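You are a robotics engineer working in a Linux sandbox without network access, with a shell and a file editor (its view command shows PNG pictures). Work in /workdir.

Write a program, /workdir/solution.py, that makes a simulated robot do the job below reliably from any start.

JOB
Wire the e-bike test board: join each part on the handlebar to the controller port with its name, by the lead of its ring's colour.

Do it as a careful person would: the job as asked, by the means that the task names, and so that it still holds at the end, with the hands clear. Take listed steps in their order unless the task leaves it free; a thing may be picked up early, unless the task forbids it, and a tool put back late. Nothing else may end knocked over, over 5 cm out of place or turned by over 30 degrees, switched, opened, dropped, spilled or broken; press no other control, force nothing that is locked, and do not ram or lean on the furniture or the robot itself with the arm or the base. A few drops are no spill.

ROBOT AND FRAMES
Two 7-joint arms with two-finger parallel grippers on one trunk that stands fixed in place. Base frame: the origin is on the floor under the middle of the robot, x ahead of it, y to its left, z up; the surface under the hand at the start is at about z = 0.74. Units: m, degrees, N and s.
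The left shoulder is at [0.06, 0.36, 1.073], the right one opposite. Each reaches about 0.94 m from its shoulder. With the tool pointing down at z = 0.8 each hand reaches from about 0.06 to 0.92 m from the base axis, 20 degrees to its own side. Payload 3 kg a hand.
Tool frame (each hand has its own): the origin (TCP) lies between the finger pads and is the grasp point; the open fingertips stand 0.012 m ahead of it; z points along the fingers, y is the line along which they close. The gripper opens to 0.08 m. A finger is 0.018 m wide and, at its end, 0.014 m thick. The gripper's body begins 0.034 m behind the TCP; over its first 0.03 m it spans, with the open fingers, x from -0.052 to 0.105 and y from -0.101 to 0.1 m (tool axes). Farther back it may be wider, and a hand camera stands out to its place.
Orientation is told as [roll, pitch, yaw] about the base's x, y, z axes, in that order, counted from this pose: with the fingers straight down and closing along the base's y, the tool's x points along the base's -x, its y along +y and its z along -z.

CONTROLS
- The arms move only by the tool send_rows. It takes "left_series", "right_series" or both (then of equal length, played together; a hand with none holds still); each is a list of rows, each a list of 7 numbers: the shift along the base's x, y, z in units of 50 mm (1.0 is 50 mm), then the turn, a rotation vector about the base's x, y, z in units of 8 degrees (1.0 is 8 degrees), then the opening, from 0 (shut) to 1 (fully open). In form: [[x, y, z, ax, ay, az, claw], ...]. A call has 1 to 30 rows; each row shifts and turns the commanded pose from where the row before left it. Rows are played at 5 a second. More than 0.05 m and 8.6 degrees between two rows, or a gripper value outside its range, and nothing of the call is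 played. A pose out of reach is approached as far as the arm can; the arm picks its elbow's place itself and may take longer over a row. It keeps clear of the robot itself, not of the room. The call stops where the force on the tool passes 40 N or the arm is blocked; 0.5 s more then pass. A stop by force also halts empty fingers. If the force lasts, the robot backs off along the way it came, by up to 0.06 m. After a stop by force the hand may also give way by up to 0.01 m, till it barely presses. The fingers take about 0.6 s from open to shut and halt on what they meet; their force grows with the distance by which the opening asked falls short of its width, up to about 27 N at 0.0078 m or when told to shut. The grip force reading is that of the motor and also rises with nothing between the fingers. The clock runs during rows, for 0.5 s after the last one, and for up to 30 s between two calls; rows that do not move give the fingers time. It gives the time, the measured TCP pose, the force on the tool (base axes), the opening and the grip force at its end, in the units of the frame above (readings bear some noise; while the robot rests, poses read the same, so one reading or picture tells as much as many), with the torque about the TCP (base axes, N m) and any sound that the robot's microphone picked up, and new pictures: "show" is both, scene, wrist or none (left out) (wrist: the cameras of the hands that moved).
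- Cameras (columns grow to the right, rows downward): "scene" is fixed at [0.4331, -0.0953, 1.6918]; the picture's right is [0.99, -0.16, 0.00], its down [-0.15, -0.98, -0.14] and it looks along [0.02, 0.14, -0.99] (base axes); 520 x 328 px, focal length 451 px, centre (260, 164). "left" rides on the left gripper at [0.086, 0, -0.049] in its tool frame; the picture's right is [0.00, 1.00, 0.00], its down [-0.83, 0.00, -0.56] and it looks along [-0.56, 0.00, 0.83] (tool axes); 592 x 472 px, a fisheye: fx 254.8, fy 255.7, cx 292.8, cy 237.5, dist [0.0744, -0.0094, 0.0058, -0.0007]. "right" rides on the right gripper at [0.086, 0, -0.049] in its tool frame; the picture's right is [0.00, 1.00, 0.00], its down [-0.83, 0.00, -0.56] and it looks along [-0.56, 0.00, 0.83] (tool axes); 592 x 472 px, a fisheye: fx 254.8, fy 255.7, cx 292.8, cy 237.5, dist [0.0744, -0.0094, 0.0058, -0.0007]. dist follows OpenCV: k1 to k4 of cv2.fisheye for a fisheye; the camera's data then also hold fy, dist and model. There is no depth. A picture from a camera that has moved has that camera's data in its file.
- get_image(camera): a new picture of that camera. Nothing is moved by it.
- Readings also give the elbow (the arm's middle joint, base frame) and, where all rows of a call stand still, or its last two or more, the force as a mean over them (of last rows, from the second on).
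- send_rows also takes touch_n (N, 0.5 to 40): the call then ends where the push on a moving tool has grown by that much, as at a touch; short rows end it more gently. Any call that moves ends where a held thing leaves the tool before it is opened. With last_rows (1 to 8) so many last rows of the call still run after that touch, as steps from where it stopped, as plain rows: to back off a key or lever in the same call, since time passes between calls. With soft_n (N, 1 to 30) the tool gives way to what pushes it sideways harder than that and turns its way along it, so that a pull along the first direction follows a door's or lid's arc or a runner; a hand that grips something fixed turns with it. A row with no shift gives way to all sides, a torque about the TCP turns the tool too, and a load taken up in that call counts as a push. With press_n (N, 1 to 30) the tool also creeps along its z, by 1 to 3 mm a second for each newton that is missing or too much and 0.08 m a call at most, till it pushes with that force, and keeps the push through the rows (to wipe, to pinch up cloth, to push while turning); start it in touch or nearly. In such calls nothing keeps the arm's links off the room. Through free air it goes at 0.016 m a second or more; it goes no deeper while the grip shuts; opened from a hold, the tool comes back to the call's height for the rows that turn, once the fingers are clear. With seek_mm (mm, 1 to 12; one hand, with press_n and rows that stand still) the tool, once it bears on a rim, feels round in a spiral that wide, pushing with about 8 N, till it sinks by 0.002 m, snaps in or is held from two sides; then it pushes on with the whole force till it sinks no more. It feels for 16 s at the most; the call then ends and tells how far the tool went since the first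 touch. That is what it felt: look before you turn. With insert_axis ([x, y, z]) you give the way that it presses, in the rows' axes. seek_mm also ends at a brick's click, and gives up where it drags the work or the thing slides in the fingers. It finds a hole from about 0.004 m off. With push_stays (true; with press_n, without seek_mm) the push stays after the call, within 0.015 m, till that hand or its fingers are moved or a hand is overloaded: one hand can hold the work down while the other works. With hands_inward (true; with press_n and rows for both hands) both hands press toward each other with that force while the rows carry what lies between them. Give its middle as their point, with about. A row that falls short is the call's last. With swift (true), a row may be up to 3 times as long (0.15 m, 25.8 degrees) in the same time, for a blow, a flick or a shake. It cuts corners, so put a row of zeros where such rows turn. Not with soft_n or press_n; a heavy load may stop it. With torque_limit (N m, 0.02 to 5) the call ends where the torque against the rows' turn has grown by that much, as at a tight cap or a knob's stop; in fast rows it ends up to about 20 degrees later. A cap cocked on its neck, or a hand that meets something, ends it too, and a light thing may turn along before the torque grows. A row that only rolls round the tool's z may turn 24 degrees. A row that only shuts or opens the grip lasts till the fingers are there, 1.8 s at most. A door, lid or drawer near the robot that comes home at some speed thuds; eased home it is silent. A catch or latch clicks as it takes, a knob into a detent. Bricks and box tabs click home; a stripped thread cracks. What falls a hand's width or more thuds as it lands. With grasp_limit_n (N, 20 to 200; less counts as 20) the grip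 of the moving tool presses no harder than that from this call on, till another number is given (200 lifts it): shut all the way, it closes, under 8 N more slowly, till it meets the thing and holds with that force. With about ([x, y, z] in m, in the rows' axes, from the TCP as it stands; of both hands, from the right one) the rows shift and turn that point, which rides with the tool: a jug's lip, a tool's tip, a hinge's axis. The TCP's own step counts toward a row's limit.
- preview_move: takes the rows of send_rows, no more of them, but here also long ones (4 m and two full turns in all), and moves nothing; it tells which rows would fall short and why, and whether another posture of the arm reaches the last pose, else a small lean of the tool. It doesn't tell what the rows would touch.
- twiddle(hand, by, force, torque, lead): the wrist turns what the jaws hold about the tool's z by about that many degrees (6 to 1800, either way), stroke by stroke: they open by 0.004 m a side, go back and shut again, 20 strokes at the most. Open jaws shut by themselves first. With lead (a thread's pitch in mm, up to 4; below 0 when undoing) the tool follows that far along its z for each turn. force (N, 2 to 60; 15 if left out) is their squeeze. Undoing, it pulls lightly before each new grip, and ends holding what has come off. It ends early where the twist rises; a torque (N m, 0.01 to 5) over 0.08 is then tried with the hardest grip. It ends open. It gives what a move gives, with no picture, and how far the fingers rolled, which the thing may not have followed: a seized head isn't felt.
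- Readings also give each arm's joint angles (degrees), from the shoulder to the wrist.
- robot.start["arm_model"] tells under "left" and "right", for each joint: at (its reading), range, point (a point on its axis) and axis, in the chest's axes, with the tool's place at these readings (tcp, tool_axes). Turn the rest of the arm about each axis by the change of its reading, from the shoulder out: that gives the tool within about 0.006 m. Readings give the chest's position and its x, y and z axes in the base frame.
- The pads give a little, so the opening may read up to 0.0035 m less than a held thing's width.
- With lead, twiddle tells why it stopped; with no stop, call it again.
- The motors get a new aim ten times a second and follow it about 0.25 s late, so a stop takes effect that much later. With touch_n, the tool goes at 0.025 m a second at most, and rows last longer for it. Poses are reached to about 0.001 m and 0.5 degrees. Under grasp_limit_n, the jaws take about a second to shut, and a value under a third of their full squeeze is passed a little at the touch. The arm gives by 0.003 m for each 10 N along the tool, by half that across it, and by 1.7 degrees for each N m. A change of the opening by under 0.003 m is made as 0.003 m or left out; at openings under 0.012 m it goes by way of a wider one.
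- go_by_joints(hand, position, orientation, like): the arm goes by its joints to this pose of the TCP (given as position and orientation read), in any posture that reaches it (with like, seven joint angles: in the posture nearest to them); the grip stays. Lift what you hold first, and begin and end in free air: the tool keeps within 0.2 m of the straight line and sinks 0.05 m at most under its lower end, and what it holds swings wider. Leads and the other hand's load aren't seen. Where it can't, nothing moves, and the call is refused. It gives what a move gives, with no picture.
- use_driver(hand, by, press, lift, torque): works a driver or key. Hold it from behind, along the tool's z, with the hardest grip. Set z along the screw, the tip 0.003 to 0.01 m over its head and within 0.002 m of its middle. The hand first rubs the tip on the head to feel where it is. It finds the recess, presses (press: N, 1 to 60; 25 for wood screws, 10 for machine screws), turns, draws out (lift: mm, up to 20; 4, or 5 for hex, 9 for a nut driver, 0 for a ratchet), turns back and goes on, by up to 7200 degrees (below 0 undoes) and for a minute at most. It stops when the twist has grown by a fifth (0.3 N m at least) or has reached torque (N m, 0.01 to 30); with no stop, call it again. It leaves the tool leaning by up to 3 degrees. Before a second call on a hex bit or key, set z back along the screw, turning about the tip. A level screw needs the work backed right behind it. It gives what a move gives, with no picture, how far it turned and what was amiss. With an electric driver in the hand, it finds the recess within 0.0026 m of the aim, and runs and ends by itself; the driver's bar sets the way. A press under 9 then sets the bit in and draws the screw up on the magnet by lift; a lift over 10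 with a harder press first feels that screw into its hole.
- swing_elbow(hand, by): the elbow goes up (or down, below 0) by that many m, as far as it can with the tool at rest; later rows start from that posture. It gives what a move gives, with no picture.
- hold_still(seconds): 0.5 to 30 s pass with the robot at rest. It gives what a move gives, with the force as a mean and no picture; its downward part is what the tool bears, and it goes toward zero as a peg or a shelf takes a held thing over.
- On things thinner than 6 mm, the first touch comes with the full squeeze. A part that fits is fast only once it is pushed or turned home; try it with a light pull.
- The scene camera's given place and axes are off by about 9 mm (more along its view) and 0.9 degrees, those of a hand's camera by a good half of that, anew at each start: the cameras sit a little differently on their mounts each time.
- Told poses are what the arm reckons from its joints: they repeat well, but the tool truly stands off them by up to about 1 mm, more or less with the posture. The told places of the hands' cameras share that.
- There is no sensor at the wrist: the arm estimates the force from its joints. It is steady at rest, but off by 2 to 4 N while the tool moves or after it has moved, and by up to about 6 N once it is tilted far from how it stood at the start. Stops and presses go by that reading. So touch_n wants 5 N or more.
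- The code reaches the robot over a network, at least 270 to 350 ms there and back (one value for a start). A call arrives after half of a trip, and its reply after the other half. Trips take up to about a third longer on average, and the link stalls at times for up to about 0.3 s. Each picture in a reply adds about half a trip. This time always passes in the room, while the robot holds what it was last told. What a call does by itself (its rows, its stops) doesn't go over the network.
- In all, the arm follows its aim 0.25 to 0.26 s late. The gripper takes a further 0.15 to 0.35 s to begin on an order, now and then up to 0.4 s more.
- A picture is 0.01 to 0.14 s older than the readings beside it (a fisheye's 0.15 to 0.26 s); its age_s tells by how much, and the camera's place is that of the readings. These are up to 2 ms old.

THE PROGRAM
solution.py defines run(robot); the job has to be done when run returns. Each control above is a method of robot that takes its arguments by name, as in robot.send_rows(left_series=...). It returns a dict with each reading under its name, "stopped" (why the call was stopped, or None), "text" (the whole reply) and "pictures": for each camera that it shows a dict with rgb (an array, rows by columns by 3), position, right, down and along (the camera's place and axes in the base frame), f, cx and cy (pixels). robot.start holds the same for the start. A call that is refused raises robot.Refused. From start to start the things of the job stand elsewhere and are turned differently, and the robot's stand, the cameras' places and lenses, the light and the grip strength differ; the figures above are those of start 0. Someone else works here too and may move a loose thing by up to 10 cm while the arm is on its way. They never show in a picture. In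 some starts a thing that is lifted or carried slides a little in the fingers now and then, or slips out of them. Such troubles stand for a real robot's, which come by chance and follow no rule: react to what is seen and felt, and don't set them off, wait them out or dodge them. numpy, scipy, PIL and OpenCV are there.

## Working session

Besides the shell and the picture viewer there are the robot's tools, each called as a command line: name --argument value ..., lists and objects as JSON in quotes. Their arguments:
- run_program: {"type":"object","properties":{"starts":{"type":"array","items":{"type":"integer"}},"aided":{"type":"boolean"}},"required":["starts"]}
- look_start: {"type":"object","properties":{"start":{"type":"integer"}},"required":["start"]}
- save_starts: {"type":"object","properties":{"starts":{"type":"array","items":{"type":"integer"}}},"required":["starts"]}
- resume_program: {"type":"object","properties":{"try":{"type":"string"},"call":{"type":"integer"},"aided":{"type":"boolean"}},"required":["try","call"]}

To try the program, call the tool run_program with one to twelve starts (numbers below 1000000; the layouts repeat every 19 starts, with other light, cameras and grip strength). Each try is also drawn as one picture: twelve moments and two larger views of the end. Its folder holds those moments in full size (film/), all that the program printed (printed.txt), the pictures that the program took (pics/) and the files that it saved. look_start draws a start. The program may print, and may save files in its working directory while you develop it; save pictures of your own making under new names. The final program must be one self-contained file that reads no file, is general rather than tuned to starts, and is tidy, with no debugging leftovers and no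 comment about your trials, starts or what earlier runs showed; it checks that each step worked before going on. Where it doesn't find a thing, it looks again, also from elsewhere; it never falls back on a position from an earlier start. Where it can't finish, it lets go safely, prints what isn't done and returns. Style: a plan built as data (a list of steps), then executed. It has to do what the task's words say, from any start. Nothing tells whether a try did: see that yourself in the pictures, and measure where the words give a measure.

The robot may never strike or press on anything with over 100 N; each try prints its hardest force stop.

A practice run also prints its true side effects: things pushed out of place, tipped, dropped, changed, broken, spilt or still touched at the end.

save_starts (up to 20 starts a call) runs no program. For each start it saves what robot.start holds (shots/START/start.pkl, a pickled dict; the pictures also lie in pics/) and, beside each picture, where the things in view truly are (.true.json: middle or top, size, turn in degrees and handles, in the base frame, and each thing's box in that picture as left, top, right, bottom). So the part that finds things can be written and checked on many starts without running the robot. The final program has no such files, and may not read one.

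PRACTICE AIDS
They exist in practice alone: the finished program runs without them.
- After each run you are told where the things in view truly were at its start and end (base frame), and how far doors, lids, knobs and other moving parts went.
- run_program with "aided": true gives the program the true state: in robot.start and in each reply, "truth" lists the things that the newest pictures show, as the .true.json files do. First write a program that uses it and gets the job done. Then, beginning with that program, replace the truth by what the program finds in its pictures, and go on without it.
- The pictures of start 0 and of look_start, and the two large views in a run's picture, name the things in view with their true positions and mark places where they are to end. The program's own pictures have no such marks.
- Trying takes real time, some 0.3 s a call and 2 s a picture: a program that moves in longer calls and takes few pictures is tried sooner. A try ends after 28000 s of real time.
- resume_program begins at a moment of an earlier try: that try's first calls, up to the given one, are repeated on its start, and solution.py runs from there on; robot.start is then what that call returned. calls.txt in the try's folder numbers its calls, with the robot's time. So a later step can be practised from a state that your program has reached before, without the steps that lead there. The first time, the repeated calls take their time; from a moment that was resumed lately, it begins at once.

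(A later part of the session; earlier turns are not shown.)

```bash
cd /workdir && ls && wc -l src/*.py && cat src/p1_base.py src/p6_bench.py
```

```text
ba0.py
build.py
cal0.pkl
cal7.pkl
coarse.pkl
dev.py
edit.py
geo.py
lib0.py
lib1.py
mont.py
mont2.py
pics
runs
shots
showlog.py
solution.py
src
start0
t_cal.py
t_cal2.py
t_cal3.py
t_coarse.py
t_col.py
t_grasp.py
t_hand.py
t_plan.py
t_plugs.py
t_read.py
t_score.py
tl.py
v
vw.py
xb.sh
   35 src/dev_rec.py
  214 src/p1_base.py
   76 src/p2_board.py
   74 src/p3_read.py
  218 src/p4_leads.py
  194 src/p5_grasp.py
  405 src/p6_bench.py
   15 src/x_dbg.py
   26 src/x_lay.py
   30 src/x_survey.py
 1287 total
"""Wire the e-bike test board with the right arm.

All geometry is in the board frame: the origin lies on the table under the controller's middle port,
u runs to the right along the board, n into the board and z up. A tool pose is (u, n, z, heading, lean):
the heading (degrees from +u) is where a held plug points, and a lean tips the fingertips that way.
"""
import itertools
import math
from dataclasses import dataclass, field

import cv2
import numpy as np
from scipy import ndimage, optimize, spatial
from scipy.spatial.transform import Rotation

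U, N, Z = np.eye(3)

# The board.
TABLE_HEIGHT = 0.74
PORTS = np.array([[0.040 * i, 0.0, 0.040] for i in range(-2, 3)])
RINGS = np.array([[0.095 * i, 0.0523, 0.095] for i in range(-2, 3)])
MARKS = np.vstack([PORTS, RINGS])
FACING = 90.0

FULL_OPENING = 0.08


class Trouble(Exception):
    """A step did not work."""


def unit(vector):
    return vector / np.linalg.norm(vector, axis=-1, keepdims=True)


def wrap(degrees):
    return (degrees + 180.0) % 360.0 - 180.0


def ramp(x, zero, one):
    return np.clip((x - zero) / (one - zero), 0.0, 1.0)


def direction(heading, pitch=0.0):
    h, p = math.radians(heading), math.radians(pitch)
    return np.array([math.cos(h) * math.cos(p), math.sin(h) * math.cos(p), math.sin(p)])


def tool_axes(heading, lean, roll=0.0):
    return Rotation.from_euler("xyz", [roll, -lean, heading], degrees=True).as_matrix() @ np.diag([-1.0, 1.0, -1.0])


class Frame:
    """An upright frame, given by its origin and yaw in the robot's base frame."""

    def __init__(self, origin=(0.0, 0.0, 0.0), yaw=0.0):
        self.origin, self.yaw = np.array(origin, float), float(yaw)
        self.axes = Rotation.from_euler("z", yaw, degrees=True).as_matrix()

    def to_base(self, points):
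        return np.asarray(points) @ self.axes.T + self.origin

    def from_base(self, points):
        return (np.asarray(points) - self.origin) @ self.axes


# ---------------------------------------------------------------------------------------------- cameras

class View:
    """A picture with its camera placed in a frame. `mount` corrects the camera's told place and axes."""

    def __init__(self, picture, frame, mount=np.zeros(6)):
        told = np.array([picture["right"], picture["down"], picture["along"]], float)
        self.rgb = picture["rgb"]
        self.position = frame.from_base(picture["position"] + mount[:3] @ told)
        self.axes = Rotation.from_rotvec(mount[3:]).as_matrix().T @ told @ frame.axes
        self.focal = (float(picture["f"]), float(picture.get("fy", picture["f"])))
        self.centre = (float(picture["cx"]), float(picture["cy"]))
        self.fisheye = [float(k) for k in picture["dist"]] if "dist" in picture else None

    def stretch(self, angle):
        k, square = self.fisheye, angle * angle
        return 1 + square * (k[0] + square * (k[1] + square * (k[2] + square * k[3])))

    def project(self, points):
        points = np.asarray(points)
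        kind = np.float32 if points.dtype == np.float32 else float
        local = (points - self.position.astype(kind)) @ self.axes.T.astype(kind)
        x, y, depth = local[..., 0], local[..., 1], local[..., 2]
        if self.fisheye:
            radius = np.maximum(np.hypot(x, y), 1e-9)
            angle = np.minimum(np.arctan2(radius, depth), 1.5)
            scale = angle * self.stretch(angle) / radius
        else:
            scale = 1 / depth
        return np.stack([self.centre[0] + self.focal[0] * scale * x, self.centre[1] + self.focal[1] * scale * y], -1)

    def sample(self, points, image=None, outside=0):
        """The picture (or an image of its size) at a 2-D array of 3-D points."""
        pixels = self.project(points).astype(np.float32)
        return cv2.remap(self.rgb if image is None else image, pixels, None, cv2.INTER_LINEAR,
                         borderValue=(outside,) * 4)


def plane(origin, across, along, xs, ys):
    """A grid of points; its columns run over xs and its rows over ys."""
    return origin + xs[None, :, None] * across + ys[:, None, None] * along


def span(half, step):
    count = round(half / step)
    return np.arange(-count, count + 1) * step


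# -------------------------------------------------------------------------------------------------- arm

class Arm:
    """One arm, moved through poses of `frame`. It keeps track of the commanded pose."""
    ROW_TIME = 0.2
    ROWS_PER_CALL = 30

    def __init__(self, robot, side):
        self.robot, self.side = robot, side
        self.frame = Frame()
        self.reply = robot.start
        self.opening = FULL_OPENING
        self.aim = np.zeros(6)
        self.aim = self.reading()
        model = robot.start["arm_model"][side]
        self.shoulder = np.array(robot.start["chest position"]) + model["point"][0]

    def reading(self):
        """The measured (x, y, z, yaw, lean, roll) in the base frame."""
        roll, pitch, yaw = self.reply[self.side + "_orientation"]
        return np.r_[self.reply[self.side + "_position"], self.aim[3] + wrap(yaw - self.aim[3]), -pitch, roll]

    @property
    def pose(self):
        now = self.reading()
        return np.r_[self.frame.from_base(now[:3]), now[3] - self.frame.yaw, now[4]]

    @property
    def axes(self):
        return self.frame.axes.T @ tool_axes(*self.reading()[3:])

    @property
    def width(self):
        return self.reply[self.side + "_gripper_width"]

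    def wrist(self, pose):
        """From the shoulder to the middle of the wrist, in the base frame."""
        along = self.frame.axes @ tool_axes(*pose[3:])[:, 2]
        flange = self.frame.to_base(pose[:3]) - 0.207 * along - self.shoulder
        return flange - 0.088 * unit(flange - (flange @ along) * along)

    def middle_heading(self, pose):
        """The heading at which the last joint is about in the middle of its range."""
        x, y, _ = self.wrist(pose)
        return math.degrees(math.atan2(y, x)) + 45.0 - self.frame.yaw

    def nearest_heading(self, pose):
        middle = self.middle_heading(pose)
        return middle + wrap(pose[3] - middle)

    def reaches(self, pose):
        return np.linalg.norm(self.wrist(pose)) < 0.7 and abs(pose[3] - self.middle_heading(pose)) < 150

    def within_reach(self, pose):
        """The pose, drawn toward the shoulder as far as needed."""
        pose = np.array(pose, float)
        while np.linalg.norm(self.wrist(pose)) > 0.7:
            pose[:2] -= 0.005 * unit((self.wrist(pose) @ self.frame.axes)[:2])
        return pose

    def send(self, rows, **options):
        """Play rows; tells whether the tool got to their end."""
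        self.reply = self.robot.send_rows(**{self.side + "_series": rows}, **options)
        miss = np.abs(self.reading() - self.aim)
        arrived = not self.reply["stopped"] and miss[:3].max() < 0.004 and miss[3:].max() < 2.5
        if not arrived:
            self.aim = self.reading()
        return arrived

    def rest(self, count):
        return [[0.0] * 6 + [self.opening / FULL_OPENING]] * count

    def grip(self, opening):
        self.opening = opening
        self.send(self.rest(3))

    def move(self, *poses, speed=0.2, turn=38.0, **options):
        """Go through the poses, easing in and out; tells whether it got to the last one."""
        knots = np.array([self.aim] + [np.r_[self.frame.to_base(p[:3]), p[3] + self.frame.yaw, p[4], 0.0]
                                       for p in poses])
        legs = np.diff(knots, axis=0)
        times = np.maximum(np.linalg.norm(legs[:, :3], axis=1) / speed, np.linalg.norm(legs[:, 3:], axis=1) / turn)
        times = np.r_[0.0, np.cumsum(times + 1e-6)]
        pace = np.r_[0.5, np.ones(max(0, math.ceil(times[-1] / self.ROW_TIME) - 1)), 0.5]
        clock = np.r_[0.0, np.cumsum(pace)] * times[-1] / pace.sum()
        path = np.stack([np.interp(clock, times, column) for column in knots.T], 1)
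        rows = []
        for here, there in zip(path, path[1:]):
            spin = Rotation.from_matrix(tool_axes(*there[3:]) @ tool_axes(*here[3:]).T).as_rotvec(degrees=True)
            rows.append(np.r_[(there[:3] - here[:3]) / 0.05, spin / 8, self.opening / FULL_OPENING].tolist())
        rows += self.rest(1)
        for first in range(0, len(rows), self.ROWS_PER_CALL):
            self.aim = path[min(first + self.ROWS_PER_CALL, len(path) - 1)]
            if not self.send(rows[first:first + self.ROWS_PER_CALL], **options):
                return False
        return True

    def picture(self, camera=None):
        camera = camera or self.side
        return self.robot.get_image(camera=camera)["pictures"][camera]


# ------------------------------------------------------------------------------------------------ steps

SEATS = MARKS - BODY_HALF * N
TRAVEL_HEIGHT = 0.2
RELEASE_OPENING = 0.02
PLUG_WIDTHS = (0.0105, 0.0128)

READING_POSES = [(-0.10, -0.04, 0.14, 70, 30), (0.0, -0.03, 0.125, 90, 32), (0.10, -0.04, 0.14, 110, 30)]
SURVEYS = [[(0.27, -0.05, 0.21, 90, -18), (0.10, -0.15, 0.19, 90, 0), (-0.08, -0.03, 0.22, 90, -18)],
           [(0.36, -0.14, 0.22, 90, 0), (0.20, -0.03, 0.21, 90, -22), (0.02, -0.17, 0.22, 90, -8)],
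           [(0.12, -0.04, 0.21, 90, -22), (-0.04, -0.18, 0.20, 90, -5), (-0.2, -0.04, 0.21, 90, -20)]]


def tilt_for(socket):
    """How far the hand leans on a plug so that it keeps off what stands above the socket."""
    return 20.0 if socket < len(PORTS) else 28.0


def raised(pose, height):
    return np.r_[pose[:2], max(pose[2], height), pose[3:]]


def shifted(pose, shift):
    return np.r_[pose[:3] + shift, pose[3:]]


class Bench:
    """The right arm at the board, what it has found out, and the steps it can take."""

    def __init__(self, robot):
        self.robot = robot
        self.arm = Arm(robot, "right")
        self.mount = np.zeros(6)
        self.pictures = []
        self.palette = None
        self.sockets = []
        self.seated = set()
        self.scene = None
        self.scene_is_fresh = False
        self.grasp = None
        self.hold = None

    # Moving and looking.

    def travel(self, pose):
        """Go to a pose with the empty hand, over the top of everything."""
        pose = self.arm.within_reach(pose)
        over = self.arm.within_reach(raised(pose, TRAVEL_HEIGHT))
        return self.arm.move(raised(self.arm.pose, TRAVEL_HEIGHT), over, pose)

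    def carry(self, *poses, speed=0.16):
        arrived = self.arm.move(*(self.arm.within_reach(pose) for pose in poses), speed=speed)
        if self.arm.width < PLUG_WIDTHS[0]:
            raise Trouble("the plug slipped out of the fingers")
        if not arrived:
            raise Trouble("the hand was held up on its way")

    def look(self):
        arm = self.arm
        return Look(arm.picture(), arm.frame, self.mount, self.palette, arm.pose[:3], arm.axes, arm.width)

    def calibrate(self, marks, *reaches):
        for reach in reaches:
            self.arm.frame, self.mount, agreeing = calibrate(self.pictures, self.arm.frame, self.mount, marks, reach)
        return agreeing

    def loose_ends(self, lead):
        return [socket for socket in self.sockets[lead] if socket not in self.seated]

    def anchor(self, lead):
        """Where the lead is already plugged in, or None."""
        return next((SEATS[socket] for socket in self.sockets[lead] if socket in self.seated), None)

    # Steps that only look.

    def find_board(self):
        Arm(self.robot, "left").move((0.25, 0.6, 1.1, 0, 0))
        frame = locate_board(self.arm.picture("scene"))
        if frame is None:
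            raise Trouble("the board is not in sight")
        self.arm.frame = frame
        self.travel((0.0, -0.09, 0.2, FACING, 30))
        self.pictures = [self.arm.picture()]
        self.calibrate(range(len(PORTS), len(MARKS)), 0.035)
        if self.calibrate(range(len(MARKS)), 0.008) < 6:
            raise Trouble("the ports and rings were not made out")

    def read_names(self):
        for pose in READING_POSES:
            self.arm.move(pose)
            self.pictures.append(self.arm.picture())
        self.calibrate(range(len(MARKS)), 0.008, 0.003)
        views = [View(picture, self.arm.frame, self.mount) for picture in self.pictures[-len(READING_POSES):]]
        ports, margin = match_names(views)
        if margin < 0.2:
            raise Trouble("the names could not be told apart")
        self.palette = Palette(views)
        self.sockets = [(int(port), len(PORTS) + lead) for lead, port in enumerate(ports)]

    def survey(self, poses):
        """Look the table over: which plugs are seated, and where the loose ones and the cables lie."""
        arm, shots = self.arm, []
        arm.move(raised(arm.pose, TRAVEL_HEIGHT))
        arm.opening = FULL_OPENING
        for pose in poses if arm.pose[0] > poses[1][0] else poses[::-1]:
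            self.travel(pose)
            shots.append((arm.picture(), arm.reading()))
        if self.scene is None:
            self.pictures += [picture for picture, _ in shots]
            self.calibrate(range(len(MARKS)), 0.008, 0.003)
        looks = [Look(picture, arm.frame, self.mount, self.palette, arm.frame.from_base(pose[:3]),
                      arm.frame.axes.T @ tool_axes(*pose[3:]), FULL_OPENING) for picture, pose in shots]
        self.scene, self.scene_is_fresh = Scene([], []), True
        for lead, (points, radii) in enumerate(carve(looks, len(RINGS))):
            for socket in self.sockets[lead]:
                plug = fit_plug(looks, Plug(lead, SEATS[socket], FACING), spread=(0.006, 0.001, 0.001, 2.0, 2.0))
                note("seat", lead, socket, socket in self.seated, plug.centre - SEATS[socket], plug.score)
                if socket in self.seated:
                    radii = radii * (np.linalg.norm(points - SEATS[socket], axis=1) > 0.022)
                    self.scene.fixtures.append((MARKS[socket] - (0.007, 0.04, 0.007), MARKS[socket] + (0.007, 0, 0.007)))
            self.scene.clouds.append(points)
            self.scene.plugs.append(find_plugs(looks, lead, points, radii, len(self.loose_ends(lead))))
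        note("scene", self.scene, arm.frame, self.mount)

    def look_over(self):
        self.survey(SURVEYS[0])

    def find_grasp(self, lead, tilt):
        for poses in SURVEYS:
            if not self.scene_is_fresh:
                self.survey(poses)
            self.scene_is_fresh = False
            grasp = choose_grasp(self.scene, lead, tilt, self.arm)
            if grasp and (len(self.scene.plugs[lead]) == len(self.loose_ends(lead)) or grasp.cost < 5 or poses is SURVEYS[-1]):
                return grasp
        raise Trouble("no plug of it lies where the hand can take it")

    # Steps that handle a plug.

    def pick(self, grasp):
        arm, self.grasp = self.arm, grasp
        arm.opening = grasp.opening
        if not self.travel(shifted(grasp.pose, 0.055 * Z)):
            raise Trouble("the hand did not get over the plug")
        plug = fit_plug([self.look()], grasp.plug, spread=(0.005, 0.005, 0.0003, 10.0, 1.0))
        note("hover", grasp, plug)
        moved, side = plug.centre - grasp.plug.centre, direction(grasp.pose[3] + 90)
        if plug.score < 0.35 or np.linalg.norm(moved) > 0.006:
            raise Trouble("the plug is no longer where it was seen")
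        pose = shifted(grasp.pose, (moved @ side) * side)
        arm.move(shifted(pose, 0.025 * Z), pose, speed=0.025, touch_n=7)
        if arm.pose[2] > pose[2] + 0.0045:
            raise Trouble("a finger came down on something")
        self.close_on(grasp.plug, PLUG_WIDTHS[1] if grasp.square else 0.03)

    def close_on(self, plug, widest):
        self.arm.grip(0.0)
        if not PLUG_WIDTHS[0] < self.arm.width < widest:
            raise Trouble("the fingers did not close on the plug alone")
        self.hold = Hold.of(plug, self.arm.pose)

    def set_down(self, spot, heading):
        """Lay the held plug on the table and let go."""
        arm = self.arm
        pose = self.hold.pose(np.r_[spot, BODY_RADIUS], heading)
        pose[3] = arm.nearest_heading(pose)
        pose = arm.within_reach(pose)
        self.carry(raised(pose, arm.pose[2]), shifted(pose, 0.025 * Z))
        arm.move(shifted(pose, 0.001 * Z), speed=0.025, touch_n=7)
        self.release()

    def release(self):
        self.hold = None
        self.arm.grip(np.clip(self.arm.width + 0.006, RELEASE_OPENING, FULL_OPENING))

    def free_spot(self, lead):
        """A place on the table, within the lead's reach from its anchor, that is clear of the other leads."""
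        others = np.vstack(self.scene.without([lead]).clouds + [np.ones((1, 3))])[:, :2]
        spots = [self.anchor(lead)[:2] + 0.27 * direction(angle)[:2] for angle in range(-36, -14, 3)]
        return max(spots, key=lambda spot: min(np.linalg.norm(others - spot, axis=1).min(), 0.04) - 0.1 * abs(spot[1] + 0.14))

    def lift_out(self):
        """The first poses after a pick: up off the table, and out to where the hand can turn freely."""
        pose = raised(self.arm.pose, self.arm.pose[2] + 0.035)
        return [pose, np.r_[pose[0], min(pose[1], -0.105), pose[2:]]]

    def take(self, lead, tilt):
        """Take a loose plug squarely; one that lies awkwardly is first moved to a better place."""
        for _ in range(3):
            grasp = self.find_grasp(lead, tilt)
            self.pick(grasp)
            if grasp.square:
                return
            anchor, u = self.anchor(lead), grasp.plug.centre[0]
            flip = 180 if abs(wrap(grasp.pose[3] - grasp.plug.heading)) > 90 else 0
            self.carry(*self.lift_out())
            if anchor is not None:
                self.set_down(self.free_spot(lead), 10 + flip)
            elif self.scene.is_right_end(grasp.plug):
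                self.set_down((np.clip(u + 0.05, 0.3, 0.36), -0.11), flip)
            else:
                self.set_down((np.clip(u - 0.03, -0.21, -0.1), -0.135), 180 - flip)
        raise Trouble("its plug could not be laid so that the hand can take it squarely")

    def landing(self, port):
        """The poses from which the hanging end is laid out: far enough to the right for it to be dragged in."""
        for u in np.arange(MARKS[port][0] + 0.33, 0.0, -0.01):
            first = np.array([u + 0.05, -0.115, 0.34, 15, 50])
            if self.arm.reaches(first):
                return u, first

    def draw_out(self, port):
        """Pull the lead out lengthwise from among the others, till it stands on its other end."""
        *_, out = start = self.lift_out()
        u, end = self.landing(port)
        if self.scene.is_right_end(self.grasp.plug):
            self.carry(*start, (max(out[0] + 0.02, u - 0.06), (out[1] - 0.115) / 2, 0.14, 0, 30), end)
        else:
            self.carry(*start, (min(out[0], -0.24), -0.115, 0.15, 180, 30), (-0.28, -0.11, 0.38, 170, 50))
            self.carry_over(port)

    def carry_over(self, port):
        """Carry the hanging lead high over the wired ones to the landing place."""
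        _, end = self.landing(port)
        u = self.arm.pose[0]
        self.carry((u, -0.08, 0.49, min(self.arm.pose[3], 150), 50), (0.27, -0.09, 0.49, 40, 50), raised(end, 0.39), end,
                   speed=0.12)

    def unplug(self, socket, lead):
        """Take a seated plug out again."""
        arm, plug = self.arm, Plug(lead, SEATS[socket], FACING)
        pose = Hold(lead, 0.006, 0.0087, tilt_for(socket)).pose(plug.centre, FACING)
        arm.opening, self.scene_is_fresh = RELEASE_OPENING, False
        self.travel(shifted(pose, 0.06 * Z - 0.025 * N))
        arm.move(shifted(pose, 0.025 * Z - 0.01 * N), pose, speed=0.025, touch_n=10)
        self.close_on(plug, PLUG_WIDTHS[1])
        self.seated.discard(socket)
        arm.move(shifted(pose, -0.03 * N), speed=0.02)
        self.carry(shifted(pose, 0.12 * Z - 0.06 * N))

    def lay_tail(self, port):
        """Let the other end settle under the hand, then lay it on the table, pulling all the way so that it cannot roll."""
        u, end = self.landing(port)
        self.carry(raised(end, 0.38), speed=0.03)
        self.carry((u + 0.035, -0.085, 0.38, 50, 50), (u, -0.07, 0.38, 90, 50), speed=0.05)
        self.carry((u - 0.02, -0.06, 0.345, 100, 50), (u - 0.12, -0.05, 0.315, 120, 45), (u - 0.24, -0.05, 0.225, 128, 30),
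                   (min(MARKS[port][0], u - 0.31), -0.05, 0.155, 115, 20), speed=0.12)

    def swing_in(self):
        """Lift the free end of a lead without pulling on the end that is plugged in."""
        pose, anchor = self.arm.pose, self.anchor(self.hold.lead)
        inward = unit((anchor - 0.08 * N - pose[:3]) * (1, 1, 0))
        low = raised(pose, pose[2] + 0.035)
        high = shifted(raised(pose, 0.15), 0.08 * inward)
        high[1] = min(high[1], -0.105)
        self.carry(low, np.r_[low[0], min(low[1], -0.105), low[2:]], high)

    def clear_column(self, socket):
        """How far beside a socket the hand meets the fewest cables on its way down."""
        cables = np.vstack([cloud for lead, cloud in enumerate(self.scene.clouds) if lead != self.hold.lead])
        u, n, z = (cables - MARKS[socket]).T
        u = u[(n > -0.07) & (n < -0.005) & (z > 0.012)]
        return min(span(0.06, 0.005), key=lambda aside: ramp(abs(u - aside), 0.028, 0.012).sum() + 500 * abs(aside))

    def bring(self, socket):
        """Bring the held plug to just in front of a socket."""
        front = self.hold.pose(SEATS[socket] - 0.024 * N, FACING)
        column = shifted(front, self.clear_column(socket) * U)
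        note("column", socket, column[0] - front[0])
        self.carry(shifted(raised(column, 0.15), -0.01 * N), shifted(column, 0.04 * Z))
        self.carry(shifted(column, 0.017 * Z), shifted(front, 0.017 * Z), front, speed=0.06)

    def check_hold(self):
        """See how the plug now sits in the fingers."""
        pose = self.arm.pose
        plug = fit_plug([self.look()], self.hold.plug(pose), spread=(0.004, 0.001, 0.004, 2.0, 8.0), margin=0.008)
        note("hold", self.hold, pose, plug)

    def plug_in(self, socket):
        arm = self.arm
        for seek in (4, 7, 10):
            self.check_hold()
            self.carry(self.hold.pose(SEATS[socket] - (PIN_LENGTH + 0.004) * N, FACING), speed=0.03)
            near = arm.pose
            arm.send(arm.rest(2), press_n=24, seek_mm=seek, insert_axis=(arm.frame.axes @ N).tolist())
            arm.aim = arm.reading()
            note("seek", socket, near, arm.pose, self.hold.pose(SEATS[socket], FACING), arm.reply["text"])
            if "snap" in arm.reply["text"]:
                self.seated.add(socket)
                self.release()
                pose = arm.pose
                arm.move(shifted(pose, 0.03 * Z - 0.012 * N), shifted(pose, 0.1 * Z - 0.045 * N), speed=0.12)
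                return
            arm.move(shifted(arm.pose, -0.016 * N), speed=0.03)
            self.carry(self.hold.pose(SEATS[socket] - 0.024 * N, FACING), speed=0.03)
        raise Trouble("the plug did not snap in")

    def let_go(self):
        """After a step has failed: lay down what is still held, and get the hand clear."""
        arm = self.arm
        self.scene_is_fresh = False
        try:
            if self.hold and arm.width > 0.003:
                anchor, pose = self.anchor(self.hold.lead), arm.pose
                self.carry(raised(pose, pose[2] + 0.02), raised(np.r_[pose[0], min(pose[1], -0.105), pose[2:]], 0.15))
                if anchor is None:
                    self.set_down((np.clip(pose[0], -0.15, 0.35), -0.17), 20 if pose[3] < 45 else 150)
                else:
                    self.set_down(self.free_spot(self.hold.lead), 10)
        except Trouble as trouble:
            print(f"While laying the plug down: {trouble}.")
        if arm.opening == 0.0:
            self.release()
        arm.move(raised(arm.pose, TRAVEL_HEIGHT))


# ------------------------------------------------------------------------------------------------- plan

@dataclass
class Step:
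    action: callable
    arguments: tuple = ()
    lead: int = None


FIRST_STEPS = [Step(Bench.find_board), Step(Bench.read_names)]
SETBACKS_PER_LEAD = 4


def lead_order(bench, leads, setbacks):
    """Leads that are half done come first, then those easiest to take with the ones before them out of the way."""
    order, left = [], list(leads)

    def cost(lead):
        if bench.anchor(lead) is not None:
            return -20.0 + 10 * setbacks[lead]
        scene, port = bench.scene.without(order), bench.sockets[lead][0]
        grasp = choose_grasp(scene, lead, tilt_for(port), bench.arm)
        if grasp is None:
            return 20.0
        if not scene.is_right_end(grasp.plug):
            return -10.0 + grasp.cost + 2 * setbacks[lead]
        tail = MARKS[port] + (0.26, -0.145, -0.04)
        crowded = any((np.linalg.norm(cloud - tail, axis=1) < 0.03).any() for cloud in scene.without([lead]).clouds)
        return grasp.cost + 2 * setbacks[lead] + 3 * (RINGS[lead][0] > 0.15) + 8 * grasp.plug.centre[1] + crowded

    while left:
        order.append(min(left, key=cost))
        left.remove(order[-1])
    return order


def lead_steps(bench, lead):
    port, ring = bench.sockets[lead]
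    ends = bench.loose_ends(lead)
    steps = []
    if len(ends) == 2:
        steps = [(Bench.take, lead, tilt_for(port)), (Bench.draw_out, port)]
    elif not choose_grasp(bench.scene, lead, tilt_for(ends[0]), bench.arm):
        steps = [(Bench.unplug, port + ring - ends[0], lead), (Bench.carry_over, port)]
    if steps:
        steps += [(Bench.lay_tail, port), (Bench.bring, port), (Bench.plug_in, port)]
    last = ring if steps else ends[0]
    steps += [(Bench.take, lead, tilt_for(last)), (Bench.swing_in,), (Bench.bring, last), (Bench.plug_in, last)]
    return [Step(action, tuple(arguments), lead) for action, *arguments in steps]


def wiring_plan(bench, setbacks):
    """The steps for all that is still to be wired."""
    leads = [lead for lead in range(len(RINGS)) if bench.loose_ends(lead) and setbacks[lead] < SETBACKS_PER_LEAD]
    return [step for lead in lead_order(bench, leads, setbacks) for step in lead_steps(bench, lead)]


def execute(bench, plan):
    """Carry out a plan; gives the step that failed, or None."""
    for step in plan:
        try:
            note("step", step)
            step.action(bench, *step.arguments)
        except (Trouble, bench.robot.Refused) as trouble:
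            subject = "the board" if step.lead is None else f"the {bench.palette.names[step.lead]} lead"
            print(f"Setback with {subject} ({step.action.__name__}): {trouble}.")
            bench.let_go()
            return step
    return None


def run(robot):
    bench = Bench(robot)
    if execute(bench, FIRST_STEPS):
        print("Not done: no lead is wired.")
        return
    setbacks = [0] * len(RINGS)
    while True:
        bench.look_over()
        plan = wiring_plan(bench, setbacks)
        if not plan:
            break
        failed = execute(bench, plan)
        if failed:
            setbacks[failed.lead] += 1
    unfinished = [name for lead, name in enumerate(bench.palette.names) if bench.loose_ends(lead)]
    print(f"Not done: the leads {', '.join(unfinished)}." if unfinished else "All five leads are wired.")
```

```bash
cd /workdir && cat src/p4_leads.py src/p5_grasp.py
```

```text
# ------------------------------------------------------------------------------------------------ leads

BODY_HALF, BODY_RADIUS, BOOT_LENGTH, PIN_LENGTH = 0.014, 0.0065, 0.010, 0.010


def box_corners(low, high):
    return np.array([[x, y, z] for x in (low[0], high[0]) for y in (low[1], high[1]) for z in (low[2], high[2])])


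def finger_boxes(width):
    """The pads and the fingers behind them, as (low, high) corners in the tool frame."""
    inner = width / 2
    right = [((-0.009, inner, -0.012), (0.009, inner + 0.014, 0.012)),
             ((-0.010, inner + 0.004, -0.022), (0.010, inner + 0.021, -0.012)),
             ((-0.011, inner + 0.008, -0.036), (0.011, inner + 0.027, -0.022))]
    return right + [((low[0], -high[1], low[2]), (high[0], -low[1], high[2])) for low, high in right]


class Look(View):
    """A hand camera's view with its pixels sorted: the leads' colours, black, and what the hand itself hides."""

    def __init__(self, picture, frame, mount, palette, tcp, axes, width):
        super().__init__(picture, frame, mount)
        self.covers, self.black = palette.classify(self.rgb)
        self.coloured = np.sum(self.covers, 0)
        hidden = (ndimage.maximum_filter(self.rgb.max(2), 9) < 14).astype(np.uint8)
        palm = [((-0.03, y, -0.07), (0.03, y + 0.02, -0.033)) for y in np.arange(-0.11, 0.1, 0.02)]
        for box in finger_boxes(width) + palm:
            outline = cv2.convexHull(self.project(tcp + box_corners(*box) @ axes.T).round().astype(np.int32))
            cv2.fillConvexPoly(hidden, outline, 1)
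        self.hidden = hidden.astype(bool)


@dataclass
class Plug:
    lead: int
    centre: np.ndarray
    heading: float
    pitch: float = 0.0
    score: float = 0.0

    @property
    def axis(self):
        return direction(self.heading, self.pitch)

    def section(self, *rings):
        """Points on circles round the axis, each given as (distance ahead of the centre, radius)."""
        side = direction(self.heading + 90)
        angles = np.arange(12)[:, None] * (math.pi / 6)
        circle = np.cos(angles) * side + np.sin(angles) * np.cross(self.axis, side)
        return np.vstack([self.centre + ahead * self.axis + radius * circle for ahead, radius in rings])

    def body(self):
        return self.section((-BODY_HALF, BODY_RADIUS + 0.0003), (BODY_HALF, BODY_RADIUS + 0.0003))

    def boot(self):
        return self.section((-BODY_HALF, 0.005), (-BODY_HALF - BOOT_LENGTH, 0.003))

    def surface(self, cable=0.0):
        """Points all over the pin, the body, the boot and a length of cable."""
        profile = [(-0.024 - cable, 0.0025), (-0.024, 0.003), (-0.0141, 0.005), (-0.014, BODY_RADIUS),
                   (0.014, BODY_RADIUS), (0.0141, 0.0027), (0.024, 0.0027)]
        places = np.arange(profile[0][0], 0.0241, 0.002)
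        return self.section(*zip(places, np.interp(places, *zip(*profile))))

    def cable(self):
        return self.section((-BODY_HALF - BOOT_LENGTH, 0.0026), (-BODY_HALF - BOOT_LENGTH - 0.016, 0.0055))


def outline_distance(corners, pixels):
    """How far pixels lie outside (above zero) the convex outline of some corners."""
    hull = cv2.convexHull(corners.astype(np.float32), returnPoints=False)[:, 0]
    edges = corners[np.roll(hull, -1)] - corners[hull]
    normals = np.c_[edges[:, 1], -edges[:, 0]] / np.maximum(np.linalg.norm(edges, axis=1), 1e-9)[:, None]
    return (normals @ pixels.T - (normals * corners[hull]).sum(1)[:, None]).max(0)


class Patch:
    """The pixels of one look round a plug, for comparing them with its silhouette."""

    def __init__(self, look, plug, margin):
        self.look = look
        self.scale = look.focal[0] / np.linalg.norm(plug.centre - look.position)
        reach = BODY_HALF + BOOT_LENGTH
        corners = look.project(plug.section((-reach, BODY_RADIUS), (reach, BODY_RADIUS)))
        low = np.maximum(corners.min(0) - margin * self.scale, 0).astype(int)
        high = np.minimum(corners.max(0) + margin * self.scale, look.black.shape[::-1]).astype(int)
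        stride = max(1, round(self.scale * 0.0006))
        pixels = np.mgrid[low[0]:max(low[0], high[0]):stride, low[1]:max(low[1], high[1]):stride].reshape(2, -1).T
        pixels = pixels[outline_distance(corners, pixels) < margin * self.scale]
        at = (pixels[:, 1], pixels[:, 0])
        self.pixels, self.cover, self.black = pixels.astype(float), look.covers[plug.lead][at], look.black[at]
        self.weight = (1 - look.coloured[at] + self.cover) * np.maximum(~look.hidden[at], self.cover)
        self.softness = 0.45 + 0.00015 * self.scale
        self.unit = stride / (self.scale * 0.001)

    def silhouettes(self, plug):
        """How much of each pixel the body, the boot and the first bit of cable cover."""
        body, boot, cable = (0.5 - 0.5 * np.tanh(outline_distance(self.look.project(part), self.pixels) / (2 * self.softness))
                             for part in (plug.body(), plug.boot(), plug.cable()))
        if plug.axis @ (plug.centre - BODY_HALF * plug.axis - self.look.position) > 0:
            return body * (1 - boot) * (1 - cable), boot * (1 - cable), cable
        return body, boot * (1 - body), cable * (1 - boot) * (1 - body)

    def residuals(self, plug):
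        body, boot, cable = self.silhouettes(plug)
        colour = body + cable * self.cover - self.cover
        return (np.stack([colour, 0.8 * boot * (1 - self.black)]) * self.weight * math.sqrt(self.unit)).ravel()

    def evidence(self, plug):
        """Sums of (agreement, area) for the body being coloured, its surroundings not, and the boot being black."""
        body, boot, cable = self.silhouettes(plug)
        near = abs(outline_distance(self.look.project(plug.body()), self.pixels) / self.scale - 0.004) < 0.0018
        areas = np.stack([body > 0.7, near & (boot + cable < 0.15), boot > 0.6]) * self.weight * self.unit ** 2
        return np.c_[(areas * [self.cover, 1 - self.cover, self.black]).sum(1), areas.sum(1)]


def fit_plug(looks, start, spread=(0.01, 0.01, 0.01, 30.0, 15.0), margin=0.006):
    """Refine a plug's pose on its silhouettes.

    `spread` tells how far the pose may plausibly be from `start`: along the plug, sideways, up, in heading and pitch.
    """
    patches = [patch for patch in (Patch(look, start, margin) for look in looks) if len(patch.pixels) > 30]
    if not patches:
        return Plug(start.lead, start.centre, start.heading, start.pitch)
    side = direction(start.heading + 90)
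    basis = np.array([start.axis, side, np.cross(start.axis, side)])
    steps = np.array([0.001, 0.001, 0.001, 3.0, 3.0])

    def posed(x):
        x = x * steps
        return Plug(start.lead, start.centre + x[:3] @ basis, start.heading + x[3], start.pitch + x[4])

    def residuals(x):
        return np.concatenate([patch.residuals(posed(x)) for patch in patches] + [1.5 * x * steps / spread])

    x, now, damping = np.zeros(5), residuals(np.zeros(5)), 1.0
    for _ in range(14):
        slope = np.stack([(residuals(x + 0.15 * nudge) - now) / 0.15 for nudge in np.eye(5)], 1)
        change = -np.linalg.solve(slope.T @ slope + damping * np.eye(5), slope.T @ now)
        tries = [(residuals(x + stride * change), stride) for stride in (1.0, 2.5)]
        after, stride = min(tries, key=lambda t: t[0] @ t[0])
        if after @ after < now @ now:
            x, now = x + stride * change, after
        else:
            damping *= 8
        if np.abs(change).max() < 0.03:
            break
    plug = posed(x)
    plug.score = plug_score(patches, plug)
    return plug


def plug_score(patches, plug):
    """Near 1 where the pictures show a plug in this pose; a bare cable stays under about 0.5."""
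    agreement, area = sum(patch.evidence(plug) for patch in patches).T
    body, around, _ = agreement / (area + 5.0)
    return body + around - 1 - 0.5 * (area[2] - agreement[2]) / (area[2] + 5.0)


def carve(looks, lead_count):
    """For each lead the points that all looks agree to be of its colour, and how thick it appears there."""
    step = 0.003
    voxels = np.mgrid[-0.33:0.5:step, -0.29:0.048:step, 0.002:0.125:step].reshape(3, -1).T.astype(np.float32)
    possible = np.full(len(voxels), 2 ** lead_count - 1, np.uint8)
    sightings = []
    for look in looks:
        masks = [(cover > 0.5).astype(np.uint8) for cover in look.covers]
        seen = sum(cv2.dilate(mask, np.ones((3, 3))) << lead for lead, mask in enumerate(masks))
        allowed = np.where(look.hidden | (look.coloured > 0.5), 255, seen).astype(np.uint8)
        pixels = look.project(voxels).round().astype(np.int32) + 1
        at = (pixels[:, 1].clip(0, seen.shape[0] + 1), pixels[:, 0].clip(0, seen.shape[1] + 1))
        possible &= np.pad(allowed, 1, constant_values=255)[at]
        keep = possible > 0
        voxels, possible = voxels[keep], possible[keep]
        sightings.append((look, masks, np.pad(seen, 1)))
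    clouds = []
    for lead in range(lead_count):
        points = voxels[possible >> lead & 1 > 0]
        votes, radii = np.zeros(len(points)), np.zeros(len(points))
        for look, masks, seen in sightings:
            pixels = look.project(points).round().astype(np.int32) + 1
            at = (pixels[:, 1].clip(0, seen.shape[0] - 1), pixels[:, 0].clip(0, seen.shape[1] - 1))
            votes += seen[at] >> lead & 1
            depth = np.pad(cv2.distanceTransform(masks[lead], cv2.DIST_L2, 5), 1)[at]
            radii += depth * np.linalg.norm(points - look.position, axis=1) / look.focal[0]
        sure = votes >= np.where((points[:, 2] > 0.016) & (radii < 0.0045 * votes), len(looks), len(looks) - 1)
        sure &= (points[:, 1] < 0.02) | (points[:, 2] < RINGS[0, 2] - 0.014)
        clouds.append((points[sure].astype(float), radii[sure] / votes[sure]))
    return clouds


def find_plugs(looks, lead, points, radii, wanted):
    """Up to `wanted` plugs of a lead, found by fitting the thickest places of its cloud."""
    plugs, open_ = [], radii > 0.0038
    for _ in range(wanted + 3):
        if len(plugs) == wanted or not open_.any():
            break
        peak = points[np.argmax(radii * open_)]
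        lump = open_ & (np.linalg.norm(points - peak, axis=1) < 0.026)
        open_ &= ~lump
        weights = (radii[lump] - 0.0035) ** 2
        centre = np.average(points[lump], 0, weights)
        patches = [Patch(look, Plug(lead, centre, 0.0), 0.02) for look in looks]
        patches = [patch for patch in patches if len(patch.pixels)]
        guesses = [Plug(lead, centre, heading, pitch) for heading in range(-180, 180, 20)
                   for pitch in ((0,) if centre[2] < 0.022 else (0, -45))]
        guess = max(guesses, key=lambda plug: plug_score(patches, plug))
        fits = [fit_plug(looks, plug) for plug in (guess, Plug(lead, centre, guess.heading + 180, -guess.pitch))]
        plug = fit_plug(looks, max(fits, key=lambda plug: plug.score))
        if plug.score > 0.5 and all(np.linalg.norm(plug.centre - other.centre) > 0.012 for other in plugs):
            plug.heading = wrap(plug.heading)
            if abs(plug.pitch) < 6 and abs(plug.centre[2] - BODY_RADIUS) < 0.003:
                plug.centre[2], plug.pitch = BODY_RADIUS, 0.0
            plugs.append(plug)
    return plugs


# ----------------------------------------------------------------------------------------------- grasps

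TABLE_FRONT, TABLE_LEFT = -0.215, -0.245
CABLE_THICKNESS = 0.005
FIXTURES = ([((-0.243, -0.006, -0.01), (0.243, 0.11, 0.012)),       # base plate
             ((-0.105, 0.0, 0.0), (0.105, 0.05, 0.066)),            # controller
             ((-0.24, 0.062, 0.08), (0.24, 0.09, 0.11)),            # handlebar
             ((-0.22, 0.068, 0.11), (0.27, 0.11, 0.172))]           # what stands on the parts
            + [((u - 0.01, 0.06, 0.0), (u + 0.01, 0.09, 0.115)) for u in (-0.135, 0.135)]
            + [((u - 0.029, 0.052, 0.075), (u + 0.029, 0.1, 0.162)) for u in RINGS[:, 0]])
HAND_BOXES = [((-0.024, -0.104, -0.06), (0.024, 0.1, -0.034)),      # palm
              ((-0.03, -0.104, -0.1), (0.03, 0.1, -0.06)),
              ((-0.052, -0.018, -0.084), (-0.03, 0.018, -0.046)),   # boss in front
              ((0.03, -0.02, -0.085), (0.112, 0.02, -0.064)),       # camera
              ((0.08, -0.02, -0.064), (0.102, 0.02, -0.051)),
              ((-0.055, -0.055, -0.2), (0.055, 0.055, -0.1))]       # wrist


def box_surface(boxes, step=0.009):
    """Points spread over the faces of boxes."""
    points = []
    for low, high in boxes:
        ticks = [np.linspace(a, b, math.ceil((b - a) / step) + 1) for a, b in zip(low, high)]
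        grid = np.stack(np.meshgrid(*ticks), -1).reshape(-1, 3)
        points.append(grid[((grid == low) | (grid == high)).any(1)])
    return np.vstack(points)


def box_distance(points, boxes):
    """Each point's distance to the nearest box; below zero inside one."""
    nearest = np.full(len(points), np.inf)
    for low, high in boxes:
        beyond = np.maximum(low - points, points - high)
        nearest = np.minimum(nearest, np.linalg.norm(beyond.clip(0), axis=1) + beyond.max(1).clip(None, 0))
    return nearest


HAND_POINTS = box_surface(HAND_BOXES[:-1]), box_surface(HAND_BOXES[-1:], 0.03)


def hand_fits(pose, opening, fixtures):
    """Whether the hand keeps off the table and the fixtures in this pose and while it comes down to it."""
    axes = tool_axes(*pose[3:])
    body = pose[:3] + np.vstack(HAND_POINTS) @ axes.T
    fingers = pose[:3] + box_surface(finger_boxes(opening)) @ axes.T
    over_table = (body[:, 1] > TABLE_FRONT - 0.01) & (body[:, 0] > TABLE_LEFT - 0.01)
    if (body[over_table, 2] < 0.012).any():
        return False
    columns = [((*low[:2], -1.0), high) for low, high in fixtures]
    body = body[(body[:, 1] > -0.05) & (body[:, 2] < 0.18)]
    return (box_distance(body, columns) > 0.003).all() and (box_distance(fingers, columns) > 0.0005).all()


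@dataclass
class Grasp:
    plug: Plug
    pose: np.ndarray
    opening: float
    cost: float
    square: bool


@dataclass
class Scene:
    """What a survey showed: for each lead its cloud of points and its loose plugs."""
    clouds: list
    plugs: list
    fixtures: list = field(default_factory=lambda: list(FIXTURES))

    def without(self, leads):
        return Scene([cloud[:0] if lead in leads else cloud for lead, cloud in enumerate(self.clouds)],
                     [[] if lead in leads else plugs for lead, plugs in enumerate(self.plugs)], self.fixtures)

    def is_right_end(self, plug):
        others = [other for other in self.plugs[plug.lead] if other is not plug]
        return plug.centre[0] > others[0].centre[0] if others else abs(wrap(plug.heading)) < 90

    def clutter(self, plug):
        """Points of the other plugs and of the other cables round a plug."""
        solids = [other.surface() for plugs in self.plugs for other in plugs if other is not plug]
        cables = [cloud for lead, cloud in enumerate(self.clouds) if lead != plug.lead]
        return [points[np.linalg.norm(points - plug.centre, axis=1) < 0.16]
                for points in (np.vstack(solids + [np.zeros((0, 3))]), np.vstack(cables))]


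def crowding(pose, opening, solids, cables):
    """The cost of what lies where the hand comes down: up to 4 for a cable that may be caught, 10 for a plug."""
    flat = tool_axes(pose[3], 0.0)
    sin = math.sin(math.radians(pose[4]))

    def under(points, centre, half_length, half_width, floor):
        local = (points - pose[:3]) @ flat
        return ((abs(local[:, 0] - centre) < half_length) & (abs(local[:, 1]) < half_width) & (points[:, 2] > floor)).sum()

    tips = pose[2] - tip_depth(pose[4])
    floor = tips + 0.003 if tips > CABLE_THICKNESS else -1.0
    cost = 10.0 * min(1.0, under(solids, -0.012 * sin, 0.0095, opening / 2 + 0.014, -1.0) / 3)
    cost += min(2.0, 0.02 * under(cables, -0.012 * sin, 0.0095, opening / 2 + 0.014, floor))
    cost += min(2.0, 0.1 * under(cables, -0.012 * sin, 0.0095, opening / 2 + 0.002, floor))
    cost += 0.002 * under(cables, 0.04 * sin, 0.03, 0.1, pose[2] + 0.025)
    return cost + 0.002 * under(cables, 0.09, 0.04, 0.02, pose[2] + 0.05 - 0.1 * sin)


def tip_depth(lean):
    """How far the lowest edge of the fingertips is below the TCP."""
    return 0.012 * math.cos(math.radians(lean)) + 0.009 * abs(math.sin(math.radians(lean)))


def grasp_pose(plug, heading, lean, ahead=0.0, aside=0.0, above=0.0008):
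    """The tool pose whose fingertips end just above the underside of the plug."""
    centre = plug.centre + ahead * plug.axis + aside * direction(plug.heading + 90)
    underside = max(centre[2] - BODY_RADIUS, 0.0) if centre[2] > -0.01 else centre[2] - BODY_RADIUS
    return np.r_[centre[:2], underside + tip_depth(lean) + above, heading, lean]


def best_grasp(grasps, scene, arm):
    """The cheapest of some grasps that the arm reaches and the hand has room for."""
    for grasp in sorted(grasps, key=lambda g: g.cost):
        grasp.pose[3] = arm.nearest_heading(grasp.pose)
        if arm.reaches(grasp.pose) and hand_fits(grasp.pose, grasp.opening, scene.fixtures):
            return grasp
    return None


def square_grasp(plug, tilt, scene, arm):
    """A grasp across the plug's body that leaves its pin free, with the hand leaning by `tilt` against it."""
    clutter, grasps = scene.clutter(plug), []
    for ahead in (-0.006, -0.009, -0.012, -0.004):
        for opening, aside in ((0.022, 0.0), (0.018, 0.0), (0.02, 0.0015), (0.02, -0.0015)):
            pose = grasp_pose(plug, plug.heading, tilt + plug.pitch, ahead, aside)
            cost = crowding(pose, opening, *clutter) + 60 * abs(ahead + 0.006) + 50 * (0.022 - opening + abs(aside))
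            grasps.append(Grasp(plug, pose, opening, cost, square=True))
    return best_grasp(grasps, scene, arm)


def any_grasp(plug, scene, arm):
    """A grasp from any side, maybe above a neighbouring cable, good enough for moving the plug to a better place."""
    clutter, grasps, surface = scene.clutter(plug), [], plug.surface(cable=0.02)
    skews = (0, 20, -20, 35, -35, 48, -48, 60, -60)
    postures = [(lean, 0.0008) for lean in (-20, 0, 15, 28)] + [(0, CABLE_THICKNESS + 0.0007)]
    offsets = ((0, 0), (0.005, 0), (-0.005, 0), (0, 0.003), (0, -0.003))
    for skew, flip, (lean, above), (ahead, aside) in itertools.product(skews, (0, 180), postures, offsets):
        pose = grasp_pose(plug, plug.heading + skew + flip, lean, ahead, aside, above)
        shift = 0.008 * math.sin(math.radians(lean))
        pose[:3] -= shift * direction(pose[3])
        local = (surface - pose[:3]) @ tool_axes(pose[3], 0.0)
        opening = 2 * abs(local[abs(local[:, 0] + shift) < 0.0115, 1]).max() + 0.005
        cost = (crowding(pose, opening, *clutter) + (skew / 45) ** 2 + abs(lean - 10) / 60 + flip / 900
                + 60 * abs(ahead) + 100 * abs(aside) + 50 * above)
        if opening < FULL_OPENING:
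            grasps.append(Grasp(plug, pose, opening, cost, square=False))
    return best_grasp(grasps, scene, arm)


def choose_grasp(scene, lead, tilt, arm):
    """The best way to take a loose plug of a lead: rather the right one than the left, and rather squarely."""
    grasps = []
    for plug in scene.plugs[lead]:
        options = [square_grasp(plug, tilt, scene, arm)]
        if options[0] is None or options[0].cost > 1.5:
            options.append(any_grasp(plug, scene, arm))
        for grasp in filter(None, options):
            grasp.cost += (0.0 if grasp.square else 1.2) + (0.0 if scene.is_right_end(plug) else 5.0)
            grasps.append(grasp)
    return min(grasps, key=lambda grasp: grasp.cost, default=None)


@dataclass
class Hold:
    """How a plug sits in the fingers: how far its centre is ahead of and below the TCP, and the hand's lean on it."""
    lead: int
    ahead: float
    below: float
    tilt: float

    @classmethod
    def of(cls, plug, pose):
        offset = plug.centre - pose[:3]
        return cls(plug.lead, offset @ direction(pose[3], plug.pitch), offset @ direction(pose[3], plug.pitch - 90),
                   pose[4] - plug.pitch)

    def offset(self, heading, pitch):
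        return self.ahead * direction(heading, pitch) + self.below * direction(heading, pitch - 90)

    def plug(self, pose):
        """Where the plug is when the tool has this pose."""
        pitch = pose[4] - self.tilt
        return Plug(self.lead, pose[:3] + self.offset(pose[3], pitch), pose[3], pitch)

    def pose(self, centre, heading):
        """The tool pose that puts the plug there, level."""
        return np.r_[centre - self.offset(heading, 0.0), heading, self.tilt]
```

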